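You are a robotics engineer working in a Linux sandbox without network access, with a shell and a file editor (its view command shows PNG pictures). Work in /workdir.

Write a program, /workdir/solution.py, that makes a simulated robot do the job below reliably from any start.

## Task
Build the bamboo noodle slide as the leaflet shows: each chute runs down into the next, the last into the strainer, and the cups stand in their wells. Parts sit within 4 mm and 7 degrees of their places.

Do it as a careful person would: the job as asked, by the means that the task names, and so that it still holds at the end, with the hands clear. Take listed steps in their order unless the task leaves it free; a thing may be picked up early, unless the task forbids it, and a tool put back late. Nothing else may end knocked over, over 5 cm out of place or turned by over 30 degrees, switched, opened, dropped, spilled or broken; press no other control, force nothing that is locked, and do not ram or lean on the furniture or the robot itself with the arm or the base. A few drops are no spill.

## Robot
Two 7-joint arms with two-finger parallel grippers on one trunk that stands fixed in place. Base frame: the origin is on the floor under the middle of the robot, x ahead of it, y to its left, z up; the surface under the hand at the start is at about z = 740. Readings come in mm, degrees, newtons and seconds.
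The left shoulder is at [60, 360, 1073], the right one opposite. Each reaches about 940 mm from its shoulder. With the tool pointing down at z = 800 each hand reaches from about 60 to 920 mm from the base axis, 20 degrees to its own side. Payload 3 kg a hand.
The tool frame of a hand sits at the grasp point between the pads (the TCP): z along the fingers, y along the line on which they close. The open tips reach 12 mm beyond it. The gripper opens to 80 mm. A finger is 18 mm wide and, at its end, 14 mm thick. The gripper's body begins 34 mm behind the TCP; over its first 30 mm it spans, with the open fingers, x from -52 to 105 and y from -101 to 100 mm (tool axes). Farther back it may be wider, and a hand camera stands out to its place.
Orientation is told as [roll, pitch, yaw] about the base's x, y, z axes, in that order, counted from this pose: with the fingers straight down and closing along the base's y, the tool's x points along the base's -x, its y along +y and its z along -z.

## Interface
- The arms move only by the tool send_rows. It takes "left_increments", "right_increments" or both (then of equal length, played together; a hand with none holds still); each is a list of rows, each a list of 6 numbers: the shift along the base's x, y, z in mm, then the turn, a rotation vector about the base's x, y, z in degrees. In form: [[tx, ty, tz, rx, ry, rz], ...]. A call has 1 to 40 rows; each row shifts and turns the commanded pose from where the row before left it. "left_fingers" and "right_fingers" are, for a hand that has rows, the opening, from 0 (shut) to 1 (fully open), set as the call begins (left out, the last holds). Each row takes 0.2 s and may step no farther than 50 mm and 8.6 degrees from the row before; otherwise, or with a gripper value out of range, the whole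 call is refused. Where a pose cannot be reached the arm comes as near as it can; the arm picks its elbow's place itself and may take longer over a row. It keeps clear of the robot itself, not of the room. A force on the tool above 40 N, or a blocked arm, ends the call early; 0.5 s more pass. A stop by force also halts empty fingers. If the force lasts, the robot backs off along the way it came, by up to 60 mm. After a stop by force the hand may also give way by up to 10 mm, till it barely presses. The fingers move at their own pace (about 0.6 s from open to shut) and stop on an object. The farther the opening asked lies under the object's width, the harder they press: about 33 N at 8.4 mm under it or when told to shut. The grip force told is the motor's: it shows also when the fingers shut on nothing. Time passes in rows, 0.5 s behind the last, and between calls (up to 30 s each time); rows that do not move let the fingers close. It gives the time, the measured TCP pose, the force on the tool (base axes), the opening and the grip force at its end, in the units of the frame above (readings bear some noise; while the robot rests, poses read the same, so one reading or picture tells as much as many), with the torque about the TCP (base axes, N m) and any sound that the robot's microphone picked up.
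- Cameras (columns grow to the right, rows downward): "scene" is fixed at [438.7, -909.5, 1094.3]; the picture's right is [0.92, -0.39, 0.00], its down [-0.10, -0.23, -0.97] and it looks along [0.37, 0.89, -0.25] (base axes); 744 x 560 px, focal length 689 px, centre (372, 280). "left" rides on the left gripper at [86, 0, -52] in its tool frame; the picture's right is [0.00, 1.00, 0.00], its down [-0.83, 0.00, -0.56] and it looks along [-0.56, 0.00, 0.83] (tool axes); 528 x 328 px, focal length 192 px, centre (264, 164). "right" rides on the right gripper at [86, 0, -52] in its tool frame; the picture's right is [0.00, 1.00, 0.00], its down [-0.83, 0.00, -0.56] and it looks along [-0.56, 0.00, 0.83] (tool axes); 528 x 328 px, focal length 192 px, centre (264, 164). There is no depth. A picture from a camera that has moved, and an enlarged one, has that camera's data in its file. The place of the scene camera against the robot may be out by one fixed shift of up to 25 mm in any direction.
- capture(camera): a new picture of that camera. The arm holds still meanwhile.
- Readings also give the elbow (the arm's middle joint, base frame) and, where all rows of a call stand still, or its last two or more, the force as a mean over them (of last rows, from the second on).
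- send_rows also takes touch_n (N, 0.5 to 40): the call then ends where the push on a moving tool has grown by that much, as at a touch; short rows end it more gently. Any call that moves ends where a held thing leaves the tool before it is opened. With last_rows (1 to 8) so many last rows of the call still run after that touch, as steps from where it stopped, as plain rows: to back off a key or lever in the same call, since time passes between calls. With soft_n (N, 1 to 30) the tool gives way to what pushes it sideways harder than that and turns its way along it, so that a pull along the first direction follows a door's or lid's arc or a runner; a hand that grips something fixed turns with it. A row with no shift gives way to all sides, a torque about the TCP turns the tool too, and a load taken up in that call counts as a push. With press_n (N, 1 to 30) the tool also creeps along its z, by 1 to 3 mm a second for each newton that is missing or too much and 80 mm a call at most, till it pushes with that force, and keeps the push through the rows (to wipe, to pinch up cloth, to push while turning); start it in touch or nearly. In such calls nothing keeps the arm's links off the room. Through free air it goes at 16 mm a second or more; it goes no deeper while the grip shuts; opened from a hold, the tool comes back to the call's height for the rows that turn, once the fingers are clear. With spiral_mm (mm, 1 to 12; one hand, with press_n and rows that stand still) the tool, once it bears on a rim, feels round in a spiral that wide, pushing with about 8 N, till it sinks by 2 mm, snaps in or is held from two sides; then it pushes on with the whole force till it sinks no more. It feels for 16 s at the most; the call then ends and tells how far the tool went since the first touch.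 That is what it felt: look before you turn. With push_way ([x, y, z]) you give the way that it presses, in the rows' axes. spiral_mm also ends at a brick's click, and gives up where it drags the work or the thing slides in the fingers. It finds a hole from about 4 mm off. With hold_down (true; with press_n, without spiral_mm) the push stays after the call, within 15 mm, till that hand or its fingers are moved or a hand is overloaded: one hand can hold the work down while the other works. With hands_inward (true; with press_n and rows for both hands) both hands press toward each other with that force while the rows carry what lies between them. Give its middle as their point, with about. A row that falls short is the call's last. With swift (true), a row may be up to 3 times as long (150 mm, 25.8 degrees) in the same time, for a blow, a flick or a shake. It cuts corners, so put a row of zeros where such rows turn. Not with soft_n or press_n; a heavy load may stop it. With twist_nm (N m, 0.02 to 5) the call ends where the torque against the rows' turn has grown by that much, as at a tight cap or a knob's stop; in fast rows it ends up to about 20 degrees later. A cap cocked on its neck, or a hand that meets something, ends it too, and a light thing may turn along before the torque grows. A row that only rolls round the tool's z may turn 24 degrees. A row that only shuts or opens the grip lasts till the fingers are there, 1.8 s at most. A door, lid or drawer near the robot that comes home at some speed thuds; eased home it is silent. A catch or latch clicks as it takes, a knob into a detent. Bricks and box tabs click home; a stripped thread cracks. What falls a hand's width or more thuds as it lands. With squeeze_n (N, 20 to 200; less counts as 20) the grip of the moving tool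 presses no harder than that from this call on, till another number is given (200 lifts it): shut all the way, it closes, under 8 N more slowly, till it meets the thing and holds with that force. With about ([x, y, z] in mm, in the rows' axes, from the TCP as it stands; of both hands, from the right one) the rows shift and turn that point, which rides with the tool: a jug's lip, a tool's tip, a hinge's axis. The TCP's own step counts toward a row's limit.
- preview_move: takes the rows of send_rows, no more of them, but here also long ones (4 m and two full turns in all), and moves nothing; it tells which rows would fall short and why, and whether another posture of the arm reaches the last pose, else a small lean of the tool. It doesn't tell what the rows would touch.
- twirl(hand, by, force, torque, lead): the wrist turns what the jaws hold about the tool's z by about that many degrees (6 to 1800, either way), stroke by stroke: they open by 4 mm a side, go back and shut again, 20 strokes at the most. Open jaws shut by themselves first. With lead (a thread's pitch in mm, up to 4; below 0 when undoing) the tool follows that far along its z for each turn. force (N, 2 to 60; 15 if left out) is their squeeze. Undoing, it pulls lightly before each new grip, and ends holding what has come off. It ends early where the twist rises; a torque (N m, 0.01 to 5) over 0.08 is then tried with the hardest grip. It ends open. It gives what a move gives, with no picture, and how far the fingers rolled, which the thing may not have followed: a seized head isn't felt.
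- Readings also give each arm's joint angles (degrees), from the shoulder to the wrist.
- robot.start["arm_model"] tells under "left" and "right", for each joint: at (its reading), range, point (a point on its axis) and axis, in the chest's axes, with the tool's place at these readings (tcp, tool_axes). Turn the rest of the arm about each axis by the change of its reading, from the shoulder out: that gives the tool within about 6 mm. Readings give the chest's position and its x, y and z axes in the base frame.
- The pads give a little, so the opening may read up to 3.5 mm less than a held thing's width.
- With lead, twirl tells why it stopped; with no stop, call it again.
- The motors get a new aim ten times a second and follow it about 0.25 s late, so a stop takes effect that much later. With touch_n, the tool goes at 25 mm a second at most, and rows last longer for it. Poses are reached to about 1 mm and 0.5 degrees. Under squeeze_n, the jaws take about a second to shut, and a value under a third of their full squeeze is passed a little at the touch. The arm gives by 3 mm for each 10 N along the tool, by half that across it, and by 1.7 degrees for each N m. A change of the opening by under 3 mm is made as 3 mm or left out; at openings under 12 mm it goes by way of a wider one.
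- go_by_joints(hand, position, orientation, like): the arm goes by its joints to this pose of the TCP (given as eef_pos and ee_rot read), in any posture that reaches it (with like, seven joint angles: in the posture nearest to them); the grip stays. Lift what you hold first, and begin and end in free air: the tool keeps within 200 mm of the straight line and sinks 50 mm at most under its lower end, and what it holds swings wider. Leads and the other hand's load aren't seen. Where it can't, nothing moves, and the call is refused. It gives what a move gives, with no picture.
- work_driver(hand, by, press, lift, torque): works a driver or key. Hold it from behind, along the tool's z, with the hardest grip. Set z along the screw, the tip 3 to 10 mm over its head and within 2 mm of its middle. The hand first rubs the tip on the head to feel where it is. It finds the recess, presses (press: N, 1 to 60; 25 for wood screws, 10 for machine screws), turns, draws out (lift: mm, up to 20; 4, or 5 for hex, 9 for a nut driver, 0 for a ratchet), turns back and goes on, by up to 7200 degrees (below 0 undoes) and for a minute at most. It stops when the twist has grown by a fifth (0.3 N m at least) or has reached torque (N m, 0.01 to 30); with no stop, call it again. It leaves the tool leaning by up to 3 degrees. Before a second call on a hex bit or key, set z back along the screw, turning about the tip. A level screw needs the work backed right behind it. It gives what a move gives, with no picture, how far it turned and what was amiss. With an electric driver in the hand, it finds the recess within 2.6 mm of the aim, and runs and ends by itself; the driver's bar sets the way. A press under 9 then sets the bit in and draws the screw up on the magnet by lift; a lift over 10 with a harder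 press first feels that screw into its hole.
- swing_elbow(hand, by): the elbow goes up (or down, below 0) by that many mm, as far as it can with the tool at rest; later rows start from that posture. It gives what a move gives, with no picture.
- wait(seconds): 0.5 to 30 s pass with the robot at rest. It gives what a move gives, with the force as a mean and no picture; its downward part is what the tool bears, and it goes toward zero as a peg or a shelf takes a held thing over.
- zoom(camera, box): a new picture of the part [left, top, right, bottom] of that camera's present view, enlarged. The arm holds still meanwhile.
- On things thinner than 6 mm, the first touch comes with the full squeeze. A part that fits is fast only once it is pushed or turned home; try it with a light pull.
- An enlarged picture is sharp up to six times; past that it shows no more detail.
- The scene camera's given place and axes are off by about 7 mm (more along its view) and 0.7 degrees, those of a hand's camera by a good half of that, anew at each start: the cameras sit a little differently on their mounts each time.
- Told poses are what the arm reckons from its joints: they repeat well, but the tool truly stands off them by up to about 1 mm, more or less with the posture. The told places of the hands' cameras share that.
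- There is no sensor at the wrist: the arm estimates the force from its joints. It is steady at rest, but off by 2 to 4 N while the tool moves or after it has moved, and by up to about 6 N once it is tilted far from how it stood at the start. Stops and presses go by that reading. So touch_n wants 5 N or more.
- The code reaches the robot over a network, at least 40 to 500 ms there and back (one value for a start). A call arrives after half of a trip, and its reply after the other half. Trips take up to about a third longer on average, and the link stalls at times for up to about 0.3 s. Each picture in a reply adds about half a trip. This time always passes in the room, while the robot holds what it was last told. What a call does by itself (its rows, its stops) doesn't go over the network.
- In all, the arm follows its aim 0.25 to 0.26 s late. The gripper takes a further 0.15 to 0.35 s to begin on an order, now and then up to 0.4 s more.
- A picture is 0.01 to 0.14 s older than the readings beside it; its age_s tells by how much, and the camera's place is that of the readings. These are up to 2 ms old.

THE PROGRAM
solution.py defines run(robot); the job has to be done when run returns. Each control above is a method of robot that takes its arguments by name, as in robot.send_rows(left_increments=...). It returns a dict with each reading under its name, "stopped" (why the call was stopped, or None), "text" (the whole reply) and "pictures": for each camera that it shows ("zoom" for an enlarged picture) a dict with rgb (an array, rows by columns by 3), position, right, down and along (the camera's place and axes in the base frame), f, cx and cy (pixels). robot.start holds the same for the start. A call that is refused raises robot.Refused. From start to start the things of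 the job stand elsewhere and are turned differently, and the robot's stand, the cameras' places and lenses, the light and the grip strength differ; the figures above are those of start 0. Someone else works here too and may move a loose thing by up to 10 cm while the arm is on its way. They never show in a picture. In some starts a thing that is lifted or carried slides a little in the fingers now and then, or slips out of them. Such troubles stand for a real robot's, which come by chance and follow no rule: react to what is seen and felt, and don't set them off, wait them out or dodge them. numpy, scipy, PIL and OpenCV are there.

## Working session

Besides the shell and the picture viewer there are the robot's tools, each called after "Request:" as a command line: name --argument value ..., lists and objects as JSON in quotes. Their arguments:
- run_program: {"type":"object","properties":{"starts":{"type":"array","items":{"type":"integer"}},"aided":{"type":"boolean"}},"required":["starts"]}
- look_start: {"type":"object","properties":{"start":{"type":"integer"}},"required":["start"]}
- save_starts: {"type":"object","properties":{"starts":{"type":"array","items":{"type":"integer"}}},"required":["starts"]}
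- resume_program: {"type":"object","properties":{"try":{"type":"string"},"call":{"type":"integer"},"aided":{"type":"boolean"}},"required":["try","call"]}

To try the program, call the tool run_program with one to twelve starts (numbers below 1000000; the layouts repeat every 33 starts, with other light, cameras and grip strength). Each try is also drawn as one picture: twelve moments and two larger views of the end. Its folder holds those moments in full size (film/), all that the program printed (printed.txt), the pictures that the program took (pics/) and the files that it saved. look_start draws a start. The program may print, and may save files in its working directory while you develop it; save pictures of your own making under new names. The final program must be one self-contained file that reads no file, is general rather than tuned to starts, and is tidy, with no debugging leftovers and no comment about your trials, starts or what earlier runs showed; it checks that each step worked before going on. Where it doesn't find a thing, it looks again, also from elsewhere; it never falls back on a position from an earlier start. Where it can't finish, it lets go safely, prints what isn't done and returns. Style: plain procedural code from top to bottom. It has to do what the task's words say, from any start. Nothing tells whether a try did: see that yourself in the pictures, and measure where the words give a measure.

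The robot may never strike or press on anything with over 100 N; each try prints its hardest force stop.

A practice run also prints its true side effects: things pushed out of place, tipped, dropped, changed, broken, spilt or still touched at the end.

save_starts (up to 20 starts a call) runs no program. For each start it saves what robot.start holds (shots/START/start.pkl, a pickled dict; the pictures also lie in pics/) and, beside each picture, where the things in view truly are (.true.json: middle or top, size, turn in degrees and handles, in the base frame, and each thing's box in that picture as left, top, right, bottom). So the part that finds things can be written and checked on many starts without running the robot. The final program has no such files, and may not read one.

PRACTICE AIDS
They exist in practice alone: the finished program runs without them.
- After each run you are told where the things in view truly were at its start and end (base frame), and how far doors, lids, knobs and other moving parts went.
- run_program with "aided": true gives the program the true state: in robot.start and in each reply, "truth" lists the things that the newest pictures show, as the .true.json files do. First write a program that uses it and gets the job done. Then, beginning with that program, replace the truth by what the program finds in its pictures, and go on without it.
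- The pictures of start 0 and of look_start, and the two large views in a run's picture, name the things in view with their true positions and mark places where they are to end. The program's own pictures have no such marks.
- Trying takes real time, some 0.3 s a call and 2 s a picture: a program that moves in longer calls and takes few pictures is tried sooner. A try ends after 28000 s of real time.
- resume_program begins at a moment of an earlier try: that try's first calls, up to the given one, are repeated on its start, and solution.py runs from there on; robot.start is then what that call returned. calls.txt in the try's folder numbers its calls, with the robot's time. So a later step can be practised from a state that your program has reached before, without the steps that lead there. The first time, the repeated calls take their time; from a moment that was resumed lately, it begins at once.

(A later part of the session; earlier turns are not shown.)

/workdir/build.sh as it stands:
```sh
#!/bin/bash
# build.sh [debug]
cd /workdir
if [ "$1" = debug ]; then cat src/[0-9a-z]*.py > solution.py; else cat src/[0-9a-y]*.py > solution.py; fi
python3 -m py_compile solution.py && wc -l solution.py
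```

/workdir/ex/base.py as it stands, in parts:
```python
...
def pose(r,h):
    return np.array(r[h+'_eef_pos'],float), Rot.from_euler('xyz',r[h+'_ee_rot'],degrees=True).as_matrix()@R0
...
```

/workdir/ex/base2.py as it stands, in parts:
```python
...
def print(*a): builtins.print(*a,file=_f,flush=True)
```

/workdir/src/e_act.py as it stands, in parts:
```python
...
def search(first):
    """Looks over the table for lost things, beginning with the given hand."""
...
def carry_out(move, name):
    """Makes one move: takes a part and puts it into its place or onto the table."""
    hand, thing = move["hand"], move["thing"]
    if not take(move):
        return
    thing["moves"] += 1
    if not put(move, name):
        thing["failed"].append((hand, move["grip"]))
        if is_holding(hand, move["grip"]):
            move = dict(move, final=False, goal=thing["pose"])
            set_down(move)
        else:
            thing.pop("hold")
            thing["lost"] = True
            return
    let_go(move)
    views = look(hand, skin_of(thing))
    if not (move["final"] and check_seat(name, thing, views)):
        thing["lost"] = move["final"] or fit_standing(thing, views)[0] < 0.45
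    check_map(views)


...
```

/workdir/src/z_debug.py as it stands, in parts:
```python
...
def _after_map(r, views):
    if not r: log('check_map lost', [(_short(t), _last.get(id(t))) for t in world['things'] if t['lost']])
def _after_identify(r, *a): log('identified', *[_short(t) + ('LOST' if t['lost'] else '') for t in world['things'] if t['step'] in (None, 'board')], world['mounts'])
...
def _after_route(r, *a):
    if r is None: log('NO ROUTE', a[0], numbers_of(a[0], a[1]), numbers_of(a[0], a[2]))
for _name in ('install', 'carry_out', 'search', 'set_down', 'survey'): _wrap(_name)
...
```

```bash
cd /workdir && mkdir -p keep && cp -r src keep/src_v1
grep -v "look0\|look1" runs/009_start0/out.txt | cut -c1-230 | head -150
```

```text
    0  survey
   61    fit_standing -> (0.92,593) <strainer (665.1,415.2,740.1|y0.0 l0.1)> [20] 
   61    fit_standing -> (0.89,1248) <spout (597.6,-123.6,740.3|y-108.4 l0.0)> [20] 
   61    fit_standing -> (0.89,597) <post 4 (760.3,371.3,740.2|y36.2 l0.1)> [20] 
   61    fit_standing -> (0.88,768) <post 5 (938.9,208.9,740.4|y17.9 l0.2)> [20] 
   61    fit_standing -> (0.79,785) <tub (604.5,257.7,740.4|y-0.0 l0.0)> [20] 
   61    fit_standing -> (0.75,614) <chute (675.9,-307.5,740.2|y85.1 l0.0)> [20] 
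   61    fit_standing -> (0.87,743) <post 2 (873.7,291.0,740.1|y24.6 l0.1)> [20] 
   61    fit_standing -> (0.76,627) <chute (767.1,-338.6,740.3|y-91.5 l0.0)> [20] 
   61    fit_standing -> (0.77,678) <chute (590.5,-306.8,740.3|y-73.8 l0.0)> [20] 
   61    fit_standing -> (0.79,871) <cup (599.4,-3.5,740.2|y0.3 l0.0)> [20] 
   61    fit_standing -> (0.78,853) <post 1 (783.8,270.9,740.3|y-39.2 l0.0)> [20] 
   61    fit_standing -> (0.79,783) <cup (591.8,70.4,740.2|y-0.3 l0.0)> [20] 
   61    fit_standing -> (0.77,885) <cup (604.1,148.6,740.2|y-0.0 l0.0)> [20] 
   61    fit_standing -> (0.82,996) <post 3 (823.7,208.1,740.5|y-8.6 l0.0)> [20] 
   61    fit_standing -> (0.68,682) <chute (885.7,-326.7,740.1|y87.7 l0.0)> [20] 
   61   identified <board (754.3,-25.2,740.0|y-90.8 l0.0)> <tub (604.5,257.7,740.4|y-0.0 l0.0)> <strainer (665.1,415.2,740.1|y0.0 l0.1)> <cup (599.4,-3.5,740.2|y0.3 l0.0)> <cup (591.8,70.4,740.2|y-0.3 l0.0)> <cup (604.1,148.6,740.
   61  install tub
   61   carry_out <left tub w4 lean5 hd0 final=True cost0.1 at (604.5,257.7,740.4|y-0.0 l0.0) goal (712.0,-28.6,754.0|y-0.8 l0.0)> tub
   86     fit_standing -> (0.92,222) <tub (604.6,257.8,740.6|y0.5 l0.1)> [2] 
   91       #41 no touch None [604.0, 304.2, 774.5] F [-2.6, 0.6, -1.1] o 17.8
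   97     settle True [ 0.5  0.4 -0.1  0.5  0.1  0. ] [-3.1, 31.1, 7.9, 126.1, 2.4, 22.8, 1.4]
   98     closed 4.6 33.1 [-2.3, -0.6, 0.5]
  105     held True slip(tool) [ 0.9 -0.2 -1.7 -2.4  4.2 -4.1] pose (711.2,-25.9,777.9|y2.6 l5.5) board (755.3,-25.0,740.1|y-90.8 l0.1) sup (0.51, 140)
  110     held True slip(tool) [ 1.4  0.6  0.2 -0.7  4.1 -3.6] pose (712.3,-28.7,777.2|y1.9 l1.9) board (755.1,-24.9,740.3|y-90.8 l0.1) sup (0.73, 142)
  116     held True slip(tool) [ 1.1  0.5  0.5 -0.7  4.  -3.6] pose (713.3,-28.7,778.2|y2.0 l0.2) board (755.2,-25.1,740.2|y-90.8 l0.1) sup (0.74, 140)
  121     settle True [ 0.1 -1.  -0.1  0.2 -0.2  0. ] [20.3, 50.1, 8.5, 84.8, -4.7, 39.0, 27.5]
  121       #63 STOP stopped in row 11 (left hand): the force on the tool changed by as much as was asked; the commanded pose now lies on the row's line, as far along as t [711.7, 17.8, 789.0] F [-1.1, 0.1, 0.3] o 4.1
  128    check_seat tub True [-0.4  0.1  0.2 -0.   0.   0. ] (0.87, 194)
  128  install strainer
  128   carry_out <left strainer w15 lean0 hd285 final=True cost0.0 at (665.1,415.2,740.1|y0.0 l0.1) goal (712.8,-28.3,765.5|y-0.8 l0.1)> strainer
  136     fit_standing -> (0.97,184) <strainer (664.6,414.7,740.4|y-0.0 l0.0)> [2] 
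  141     settle True [ 0.4  0.5 -0.3 -0.  -0.1  0.5] [-21.2, 33.3, 16.0, 113.9, -15.2, 34.7, -69.7]
  141       #75 no touch None [663.7, 414.4, 784.6] F [0.2, 0.2, 0.3] o 28.1
  147     settle True [-0.7 -0.1 -0.5 -0.  -0.1 -0.1] [-20.2, 37.2, 14.6, 113.2, -16.8, 31.5, -69.1]
  149     closed 14.3 33.0 [0.6, 0.4, -0.3]
  157     held True slip(tool) [-0.2  0.8 -1.2  0.1  0.1 -0.1] pose (712.6,-27.9,790.5|y-0.8 l0.1) board (755.1,-25.3,740.5|y-90.9 l0.1) sup (0.86, 108)
  160       #85 STOP stopped in row 11 (left hand): the force on the tool changed by as much as was asked; the commanded pose now lies on the row's line, as far along as t [713.0, -28.6, 809.9] F [-0.4, 0.2, -0.9] o 14.3
  167    check_seat strainer True [0.1 0.7 1.2 0.  0.  0. ] (0.95, 184)
  167  install cup 1
  167   carry_out <left cup w52 lean0 hd255 final=True cost0.0 at (591.8,70.4,740.2|y-0.3 l0.0) goal (696.0,58.5,754.0|y-0.8 l0.0)> cup 1
  175     fit_standing -> (0.95,200) <cup (591.8,69.8,740.0|y-0.3 l0.0)> [2] 
  180       #97 no touch None [591.7, 69.6, 777.2] F [-1.2, -0.5, 0.6] o 64.5
  186     settle True [ 0.3  0.7  0.3  0.2 -0.1  0.1] [4.5, 40.0, 23.5, 112.2, -28.1, 33.4, -58.2]
  188     closed 51.0 33.0 [-0.4, 2.3, -1.7]
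  193     held True slip(tool) [-0.8  0.4  0.4  0.1 -0.5  0. ] pose (696.0,58.3,777.9|y-0.6 l0.2) board (754.7,-25.3,740.1|y-90.8 l0.1) sup (0.84, 127)
  197       #108 STOP stopped in row 11 (left hand): the force on the tool changed by as much as was asked; the commanded pose now lies on the row's line, as far along as t [695.7, 59.3, 792.4] F [-2.9, 1.4, -1.3] o 50.8
  204    check_seat cup 1 True [-0.2  0.  -0.1  0.   0.1  0. ] (0.89, 198)
  204  install cup 2
  204   carry_out <left cup w52 lean0 hd0 final=True cost0.0 at (604.1,148.6,740.2|y-0.0 l0.0) goal (756.1,92.6,754.4|y-0.8 l0.1)> cup 2
  213     fit_standing -> (0.92,200) <cup (604.8,148.6,739.8|y0.4 l0.0)> [2] 
  218       #120 no touch None [604.8, 148.6, 778.4] F [0.9, 0.0, -1.5] o 63.7
  224     settle True [-0.4 -0.6  0.8  0.1  0.   0.2] [14.8, 34.4, 6.0, 118.2, -7.5, 27.8, 26.7]
  226     closed 52.1 32.6 [-1.6, 0.7, -1.4]
  232     held True slip(tool) [-0.5  0.7  0.   0.2  0.1  0.2] pose (756.3,92.2,778.2|y-0.9 l0.4) board (755.1,-24.8,740.3|y-90.8 l0.1) sup (0.81, 126)
  237     settle True [-0.5 -0.5 -0.3  0.3 -0.   0. ] [16.8, 54.4, 6.0, 73.9, -6.6, 52.1, 23.7]
  237       #132 STOP stopped in row 11 (left hand): the force on the tool changed by as much as was asked; the commanded pose now lies on the row's line, as far along as t [755.7, 92.2, 792.3] F [-0.1, 1.0, -0.8] o 52.1
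  244    check_seat cup 2 True [-0.5 -0.5 -0.1  0.1  0.1 -0. ] (0.87, 204)
  244  install cup 3
  244   carry_out <left cup w52 lean12 hd330 final=True cost0.2 at (599.4,-3.5,740.2|y0.3 l0.0) goal (696.9,127.8,753.9|y-30.8 l0.1)> cup 3
  251     fit_standing -> (0.97,204) <cup (600.4,-4.1,740.2|y0.3 l0.1)> [2] 
  256     settle True [-0.  -0.6 -0.8  0.2 -0.2  0.1] [24.4, 35.8, 8.8, 113.8, -17.3, 19.2, 17.1]
  256       #144 no touch None [600.1, -3.4, 778.7] F [-2.1, 1.2, -1.8] o 64.0
  264     closed 52.1 33.2 [-0.5, 0.6, -1.9]
  270     held True slip(tool) [-0.   0.7 -0.4  0.   0.5  0.2] pose (697.1,128.1,777.7|y-30.6 l0.3) board (754.4,-25.3,740.5|y-90.9 l0.1) sup (0.79, 109)
  275       #156 STOP stopped in row 11 (left hand): the force on the tool changed by as much as was asked; the commanded pose now lies on the row's line, as far along as t [695.7, 127.7, 792.2] F [-1.1, 0.0, -2.0] o 52.1
  282    check_seat cup 3 True [-0.4  0.3 -0.4 -0.2  0.  -0. ] (0.94, 204)
  282  install post 1
  282   carry_out <left post 1 w33 lean12 hd345 final=False cost2.6 at (783.8,270.9,740.3|y-39.2 l0.0) goal (600.0,35.0,740.0|y-0.9 l0.0)> post 1
  293     fit_standing -> (0.92,170) <post 1 (783.9,270.9,740.6|y-39.2 l0.1)> [2] 
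  298     settle True [-0.3  0.7  0.2 -0.  -0.1  0.4] [-11.1, 49.9, 19.2, 90.0, -8.8, 34.5, -46.3]
  298       #168 no touch None [783.7, 270.4, 770.8] F [-1.6, -0.1, -0.6] o 45.1
  305     closed 32.9 32.8 [-2.2, 0.4, -1.3]
  312     held True slip(tool) [-0.4  0.5  0.1  0.5 -1.1  0.6] pose (600.9,35.5,764.4|y-1.6 l0.8) board (754.3,-25.2,740.4|y-90.9 l0.0) sup (0.91, 102)
  318     settle True [ 0.2  0.5 -0.  -0.3 -0.2 -0.2] [28.3, 36.4, 2.1, 115.7, -13.7, 17.6, 27.1]
  318       #180 STOP stopped in row 11 (left hand): the force on the tool changed by as much as was asked; the commanded pose now lies on the row's line, as far along as t [599.5, 35.0, 771.3] F [-1.0, 2.4, -1.6] o 32.9
  324    fit_standing -> (0.76,168) <post 1 (599.6,35.9,740.8|y-1.4 l0.2)> [2] 
  331   carry_out <right post 1 w33 lean0 hd0 final=True cost0.4 at (599.6,35.9,740.8|y-1.4 l0.2) goal (696.4,-123.3,762.5|y89.1 l0.0)> post 1
  339     fit_standing -> (0.77,172) <post 1 (597.8,36.3,740.4|y-1.7 l0.1)> [2] 
  344     settle True [ 0.3  0.8 -0.2 -0.1 -0.2  0.3] [10.1, 47.0, 29.6, 97.3, -31.4, 44.1, 56.4]
  344       #193 no touch None [598.1, 35.8, 770.5] F [-0.1, -1.5, 1.7] o 45.1
  350     settle True [-0.2  0.8  0.5 -0.2 -0.3 -0.3] [11.9, 50.4, 27.4, 96.0, -32.6, 41.6, 57.7]
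  352     closed 33.2 33.2 [1.0, 0.6, 2.7]
  359     held True slip(tool) [-0.8  0.6  0.6 -0.4 -0.1 -0.6] pose (694.8,-122.3,786.9|y89.2 l0.5) board (754.0,-25.2,739.9|y-90.8 l0.0) sup (0.88, 111)
  365     settle True [ 0.2 -1.1  0.1  0.   0.  -0. ] [-15.1, 53.0, 42.2, 93.7, -44.1, 50.9, -43.8]
  365       #206 STOP stopped in row 11 (right hand): the force on the tool changed by as much as was asked; the commanded pose now lies on the row's line, as far along as  [697.0, -124.0, 792.9] F [2.3, 1.0, 2.7] o 33.2
  372    check_seat post 1 True [-0.1  0.   0.4  0.1  0.3 -0.1] (0.85, 172)
  372  install post 2
  382   carry_out <left post 2 w33 lean12 hd165 final=False cost2.2 at (873.7,291.0,740.1|y24.6 l0.1) goal (600.0,-35.0,740.0|y-0.8 l0.0)> post 2
  392     fit_standing -> (0.87,170) <post 2 (873.3,291.5,740.6|y27.1 l0.1)> [2] 
  397       #219 no touch None [872.4, 291.5, 813.9] F [-1.2, 1.0, -1.7] o 44.8
  403     settle True [-0.6  0.   0.3 -0.2 -0.2 -0.1] [9.5, 64.1, -7.0, 59.1, 3.4, 45.3, -162.9]
  405     closed 32.9 33.1 [-1.3, 0.7, -2.3]
  413     held True slip(tool) [-0.  -0.6 -0.3 -0.3 -0.3  0.4] pose (600.3,-33.6,764.6|y-0.7 l0.1) board (753.7,-25.5,740.0|y-90.8 l0.0) sup (0.86, 117)
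  419       #232 STOP stopped in row 11 (left hand): the force on the tool changed by as much as was asked; the commanded pose now lies on the row's line, as far along as t [600.6, -35.7, 813.4] F [-0.5, -0.3, -0.1] o 32.9
  426    fit_standing -> (0.87,168) <post 2 (601.0,-35.3,740.8|y-0.7 l0.0)> [2] 
  436   carry_out <right post 2 w33 lean0 hd0 final=True cost0.0 at (601.0,-35.3,740.8|y-0.7 l0.0) goal (767.4,-169.7,762.0|y-0.8 l0.0)> post 2
  443     fit_standing -> (0.83,172) <post 2 (599.5,-35.3,740.6|y-1.0 l0.1)> [2] 
  448       #245 no touch None [600.0, -35.2, 813.2] F [0.7, 1.9, 1.3] o 45.4
  454     settle True [-0.1 -0.6  0.3  0.1 -0.  -0.1] [-100.9, -53.6, 126.6, 105.2, 55.4, 51.7, -0.3]
  456     closed 33.2 33.0 [0.1, 1.6, 1.7]
  463     held True slip(tool) [-0.3  0.4 -0.3  0.1 -0.9  0. ] pose (768.2,-170.1,785.6|y-1.1 l1.0) board (754.1,-24.8,739.8|y-90.8 l0.0) sup (0.89, 123)
  468     settle True [ 0.6  0.6  0.5  0.  -0.1  0.2] [-130.4, -62.7, 127.6, 75.5, 50.6, 66.6, -7.1]
  468       #258 STOP stopped in row 11 (right hand): the force on the tool changed by as much as was asked; the commanded pose now lies on the row's line, as far along as  [767.0, -169.6, 836.1] F [1.2, -0.3, 4.0] o 33.2
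  475    check_seat post 2 True [-0.5 -0.4  0.6  0.  -0.1  0.1] (0.92, 172)
  475  install post 3
  482   carry_out <left post 3 w33 lean34 hd330 final=True cost1.8 at (823.7,208.1,740.5|y-8.6 l0.0) goal (816.9,-92.8,761.6|y-0.8 l0.0)> post 3
  487     fit_standing -> (0.82,170) <post 3 (823.7,208.4,740.9|y-8.0 l0.1)> [2] 
  493     settle True [-0.7 -0.5  0.  -0.2 -0.4  0.2] [2.4, 41.7, 10.5, 95.9, 37.0, 15.4, -63.1]
  493       #271 no touch None [823.8, 208.6, 857.0] F [0.1, 2.4, -1.4] o 44.8
  497     closed 33.2 32.8 [-0.2, 2.0, -0.8]
  503     held True slip(tool) [ 0.5  0.8 -0.5  0.5 -0.3 -0.1] pose (817.2,-92.2,785.8|y-0.9 l0.3) board (755.7,-25.1,740.0|y-90.8 l0.0) sup (0.88, 72)
  509     settle True [-0.  -0.3 -0.8  0.2 -0.1 -0.1] [38.9, 65.4, -13.9, 54.3, 18.6, 28.1, -7.9]
  509       #281 no touch None [818.6, -94.0, 878.7] F [-0.6, 2.3, 3.0] o 33.2
  516    check_seat post 3 True [-0.4 -0.1  0.9 -0.1 -0.2  0.3] (0.8, 168)
  516  install post 4
  516   carry_out <left post 4 w33 lean23 hd345 final=True cost0.5 at (760.3,371.3,740.2|y36.2 l0.1) goal (820.1,26.9,761.8|y-0.8 l0.0)> post 4
  524     fit_standing -> (0.82,170) <post 4 (760.1,371.6,740.7|y37.4 l0.1)> [2] 
  529     settle True [ 0.2  0.4 -0.7  0.4  0.  -0.1] [37.2, 32.7, -37.9, 111.9, 20.8, 21.0, 11.7]
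  529       #293 no touch None [759.5, 372.0, 900.1] F [-1.9, 0.7, -1.1] o 45.1
  535     settle True [ 0.4  0.3 -0.5 -0.  -0.2 -0.2] [32.4, 36.9, -33.5, 108.8, 23.5, 19.0, 9.6]
  537     closed 33.2 33.1 [-0.2, 0.8, -2.7]
  544     held True slip(tool) [ 0.9  0.7 -0.2 -0.  -0.1 -0.1] pose (819.8,28.1,785.0|y-0.7 l0.2) board (755.3,-24.9,740.0|y-90.8 l0.1) sup (0.81, 90)
  547       #304 no touch None [820.8, 26.1, 921.3] F [1.0, 2.2, 3.2] o 33.2
  554    check_seat post 4 True [-0.4 -0.3  1.  -0.  -0.3  0.5] (0.84, 170)
  554  install post 5
  554   carry_out <left post 5 w33 lean34 hd330 final=True cost1.9 at (938.9,208.9,740.4|y17.9 l0.2) goal (820.8,127.4,761.6|y-0.8 l0.1)> post 5
  560     fit_standing -> (0.64,136) <post 5 (940.3,209.1,740.7|y30.5 l0.2)> [2] 
  560    take FAILED
  560   carry_out <left post 5 w33 lean43 hd315 final=True cost1.9 at (940.3,209.1,740.7|y30.5 l0.2) goal (820.8,127.4,761.6|y89.2 l0.1)> post 5
  565     fit_standing -> (0.59,94) <post 5 (941.3,208.7,741.1|y17.5 l0.2)> [2] 
  565    take FAILED
  565   carry_out <left post 5 w33 lean34 hd330 final=True cost2.0 at (941.3,208.7,741.1|y17.5 l0.2) goal (820.8,127.4,761.6|y-0.8 l0.1)> post 5
  569     fit_standing -> (0.62,136) <post 5 (940.4,209.3,740.5|y18.5 l0.2)> [2] 
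  574     settle True [-0.1  0.4 -0.1 -0.3  0.2 -0.3] [21.1, 56.1, -18.6, 61.3, 26.6, 31.6, -15.2]
  574       #324 no touch None [939.8, 209.1, 942.3] F [0.4, 2.0, -1.1] o 45.4
  580     settle True [-1.1 -0.3 -0.4 -0.2  0.5 -0.3] [19.0, 64.3, -18.1, 50.0, 25.7, 34.5, -12.9]
  582     closed 33.2 32.6 [0.1, 1.5, -0.7]
  587     held True slip(tool) [-0.   0.8 -0.6 -0.2  0.  -0. ] pose (818.9,128.4,784.7|y-0.9 l0.3) board (755.1,-24.4,740.0|y-90.9 l0.2) sup (0.88, 40)
  593     settle True [ 0.1  0.5 -0.5 -0.2 -0.2 -0.1] [23.5, 37.3, -7.5, 89.3, 31.4, 22.8, -37.9]
  593       #337 STOP stopped in row 4 (left hand): the force on the tool changed by as much as was asked; the commanded pose now lies on the row's line, as far along as th [821.8, 127.8, 980.1] F [0.1, 1.8, -0.1] o 33.2
  596     held True slip(tool) [-0.3  0.9 -0.5 -0.1  0.2 -0. ] pose (820.6,127.9,784.9|y-1.0 l0.5) board (755.2,-24.5,740.0|y-90.9 l0.2) sup (0.93, 40)
  602     settle True [ 0.2 -0.3 -0.2 -0.  -0.2  0.4] [23.8, 37.2, -7.8, 89.4, 31.0, 22.5, -37.0]
  602       #345 STOP stopped in row 5 (left hand): the force on the tool changed by as much as was asked; the commanded pose now lies on the row's line, as far along as th [821.5, 126.6, 980.2] F [-0.4, 1.6, -1.8] o 33.2
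  605     held True slip(tool) [-0.6  1.  -0.2 -0.1  0.5 -0.1] pose (821.4,127.4,785.3|y-1.0 l0.3) board (755.1,-24.6,740.0|y-90.9 l0.2) sup (0.95, 38)
  610     settle True [ 0.3  0.4  1.3  0.1  0.1 -0.1] [23.2, 37.4, -7.3, 88.8, 30.8, 23.0, -37.4]
  610       #353 STOP stopped in row 5 (left hand): the force on the tool changed by as much as was asked; the commanded pose now lies on the row's line, as far along as th [822.6, 128.0, 980.1] F [-0.2, 2.1, -2.5] o 33.2
  614     held True slip(tool) [-0.2  0.9 -0.6 -0.1  0.3 -0.1] pose (824.0,125.9,784.9|y-0.9 l0.5) board (755.1,-24.6,740.2|y-90.9 l0.3) sup (0.88, 40)
  617       #359 STOP stopped in row 11 (left hand): the force on the tool changed by as much as was asked; the commanded pose now lies on the row's line, as far along as t [820.6, 127.5, 964.1] F [-0.6, 2.4, 0.0] o 33.2
  624    check_seat post 5 True [ 0.6 -1.   1.3 -0.3 -0.9  0.8] (0.78, 136)
```

View /workdir/runs/009_start0/film.png

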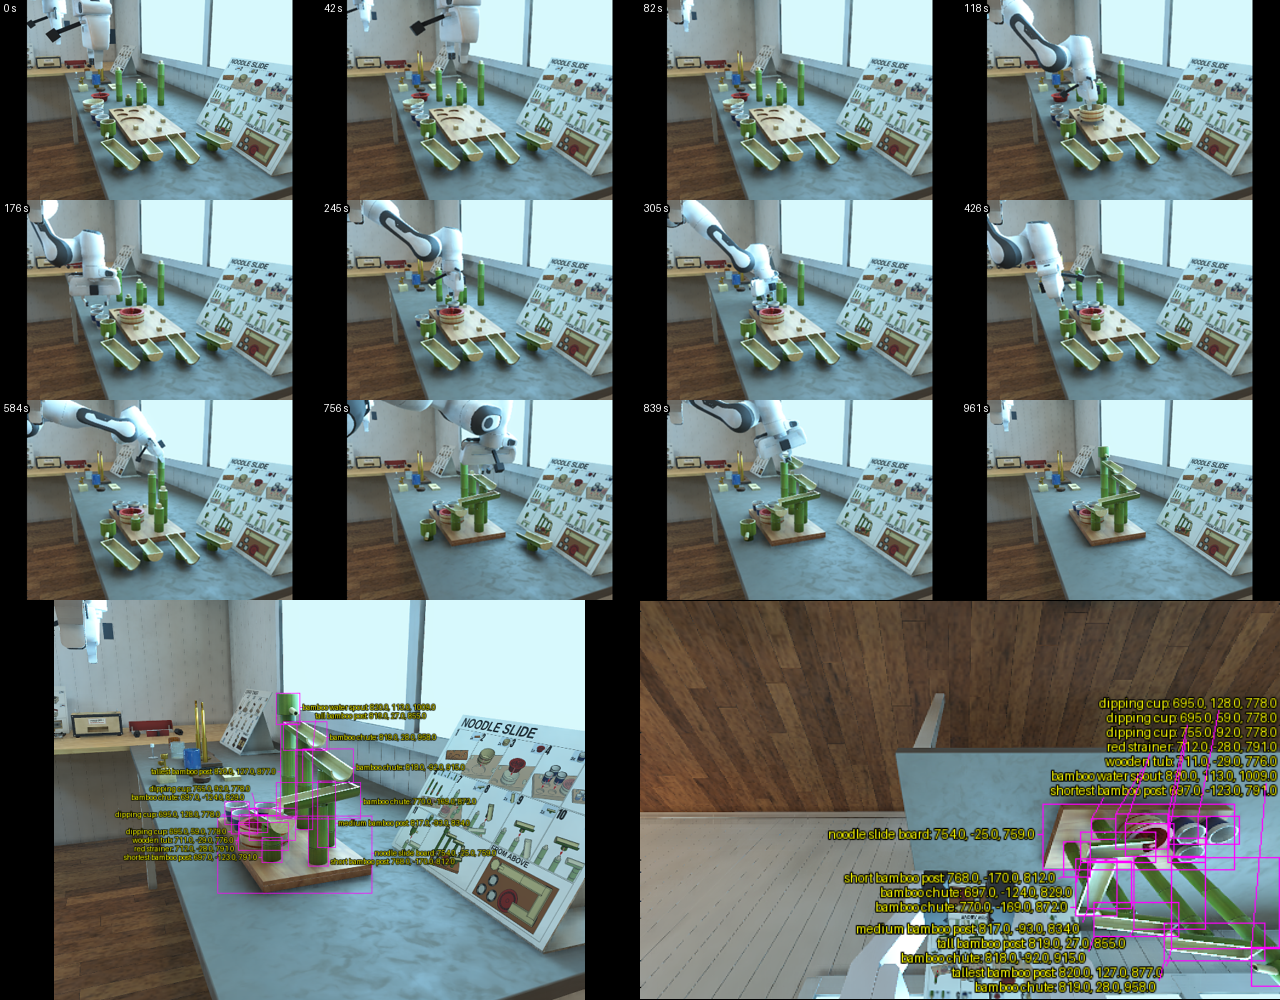

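```bash
cd /workdir && cat > brief.py <<'EOF'
import sys,re,glob
# brief.py RUN [starts] : anomalies only
for d in sorted(glob.glob('runs/%s_start*'%sys.argv[1]),key=lambda d:int(d.split('start')[1])):
    if len(sys.argv)>2 and d.split('start')[1] not in sys.argv[2:]: continue
    L=open(d+'/out.txt').read().split('\n'); print('==',d); last=''; shown=True; stops=0; moves=0
    for i,l in enumerate(L):
        if 'carry_out <' in l: last=l; shown=False; moves+=1
        bad=any(k in l for k in('FAILED','NO ROUTE','travel False','search','set_down','check_map lost','SOUND','Traceback','Error','END','settle False','NOTE','held False')) or ('check_seat' in l and 'False' in l) or ('STOP' in l and ('changed by as much' not in l or int(re.search(r'row (\d+)',l).group(1))<8))
        if 'held True' in l:
            v=[float(x) for x in re.search(r'\[(.*?)\]',l).group(1).split()]
            if max(map(abs,v))>(6 if ' tub ' in last else 3): bad=True
        if bad:
            if not shown and 'END' not in l: print(re.sub(r'\.\d','',last.replace('carry_out ',''))[:150]); shown=True
            l=re.sub(r'; the commanded pose[^\[]*',' ',l).replace('the force on the tool changed by as much as was asked','touch').replace('stopped in ','')
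            print(re.sub(r' +',' ',l)[:190], 'moves %d'%moves if 'END' in l else '')
EOF
python3 brief.py 009; grep "held\|check_seat" runs/009_start0/out.txt | tail -14 | cut -c1-170; du -sh runs/009*
```

```text
== runs/009_start0
  554   <left post 5 w33 lean34 hd330 final=True cost1 at (938,208,740|y17 l0) goal (820,127,761|y-0 l0)> post 5
 560 take FAILED 
  560   <left post 5 w33 lean43 hd315 final=True cost1 at (940,209,740|y30 l0) goal (820,127,761|y89 l0)> post 5
 565 take FAILED 
  565   <left post 5 w33 lean34 hd330 final=True cost2 at (941,208,741|y17 l0) goal (820,127,761|y-0 l0)> post 5
 593 #337 STOP row 4 (left hand): touch [821.8, 127.8, 980.1] F [0.1, 1.8, -0.1] o 33.2 
 602 #345 STOP row 5 (left hand): touch [821.5, 126.6, 980.2] F [-0.4, 1.6, -1.8] o 33.2 
 610 #353 STOP row 5 (left hand): touch [822.6, 128.0, 980.1] F [-0.2, 2.1, -2.5] o 33.2 
  747   <right chute w4 lean20 hd0 final=False cost4 at (885,-326,740|y87 l0) goal (600,210,740|y90 l0)> chute 4
 788 held True slip(tool) [ 0.9 1.2 -1.3 -0.4 -0.5 3.3] pose (600.6,210.2,764.0|y90.0 l0.6) board (753.5,-24.5,739.5|y-90.8 l0.3) sup (0.88, 139) 
  859   <left spout w51 lean23 hd285 final=True cost0 at (597,-123,740|y-108 l0) goal (821,126,976|y-90 l0)> spout
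 895 settle False [ 0.6 -1. -1. 0.1 0.3 -0.3] [2.0, 40.2, 25.2, 72.3, -36.1, 54.6, -130.0] 
 895 put FAILED 
 895 set_down <left spout w51 lean23 hd285 final=False cost0.4 at (821.8,126.4,999.6|y-91.1 l0.5) goal (821.8,126.4,999.6|y-91.1 l0.5)> 
 961 END real 1659 cpu 64 moves 21
== runs/009_start3
 624 END real 1078 cpu 41 moves 15
  694     held True slip(tool) [ 0.6  0.4 -0.2 -0.2  0.5  0.2] pose (768.2,-169.0,870.5|y178.8 l0.5) board (754.2,-24.8,739.9|y-90.9 l0.2) sup (0.91, 93)
  705    check_seat chute 2 True [ 0.1  0.1  0.7 -0.2 -0.2  0.1] (0.99, 184)
  735     held True slip(tool) [ 0.1  0.7 -1.3  0.3 -0.2  0.2] pose (816.7,-93.8,913.7|y-90.9 l0.0) board (754.0,-24.8,739.6|y-90.8 l0.2) sup (0.72, 99)
  747    check_seat chute 3 True [-0.3  0.2  1.3 -0.1 -0.3 -0.1] (0.79, 184)
  783     held True slip(tool) [ 0.9  0.8 -1.  -1.1 -0.7  3. ] pose (598.4,211.6,764.4|y87.6 l1.9) board (753.5,-24.5,739.5|y-90.8 l0.3) sup (0.81, 140)
  788     held True slip(tool) [ 0.9  1.2 -1.3 -0.4 -0.5  3.3] pose (600.6,210.2,764.0|y90.0 l0.6) board (753.5,-24.5,739.5|y-90.8 l0.3) sup (0.88, 139)
  837     held True slip(tool) [ 0.6  0.6  0.3 -0.4 -1.2 -2.1] pose (819.5,27.7,957.2|y-89.1 l2.2) board (755.0,-25.2,740.2|y-90.8 l0.4) sup (0.63, 141)
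  842     held True slip(tool) [ 1.3 -0.5 -0.3 -1.7  0.  -3. ] pose (821.0,28.4,957.2|y-89.0 l1.6) board (754.8,-24.8,740.3|y-90.8 l0.4) sup (0.91, 137)
  847     held True slip(tool) [ 1.  -0.5  0.  -1.7 -0.1 -3. ] pose (820.0,27.1,956.2|y-90.7 l0.4) board (754.7,-24.8,739.9|y-90.8 l0.4) sup (0.83, 139)
  859    check_seat chute 4 True [-0.8 -0.   0.9 -0.1 -0.4  0.2] (0.71, 220)
  890     held True slip(tool) [-0.6 -0.1 -0.   0.1 -0.1 -0.1] pose (821.8,126.4,999.6|y-91.1 l0.5) board (754.8,-24.7,740.2|y-90.8 l0.2) sup (0.86, 159)
  902      held True slip(tool) [-0.6 -0.7 -0.2  0.1 -0.  -0.1] pose (600.4,-34.8,764.5|y-135.1 l0.1) board (754.8,-24.7,740.2|y-90.8 l0.2) sup (0.91, 157)
  944     held True slip(tool) [-0.5  0.8  0.1 -0.5  0.3  0.2] pose (821.6,127.8,1000.6|y-90.7 l0.4) board (755.1,-24.1,740.2|y-91.0 l0.2) sup (0.64, 130)
  956    check_seat spout True [-0.6 -0.4  0.6 -0.2 -0.5 -0.7] (0.84, 286)
95M	runs/009_start0
65M	runs/009_start3
```

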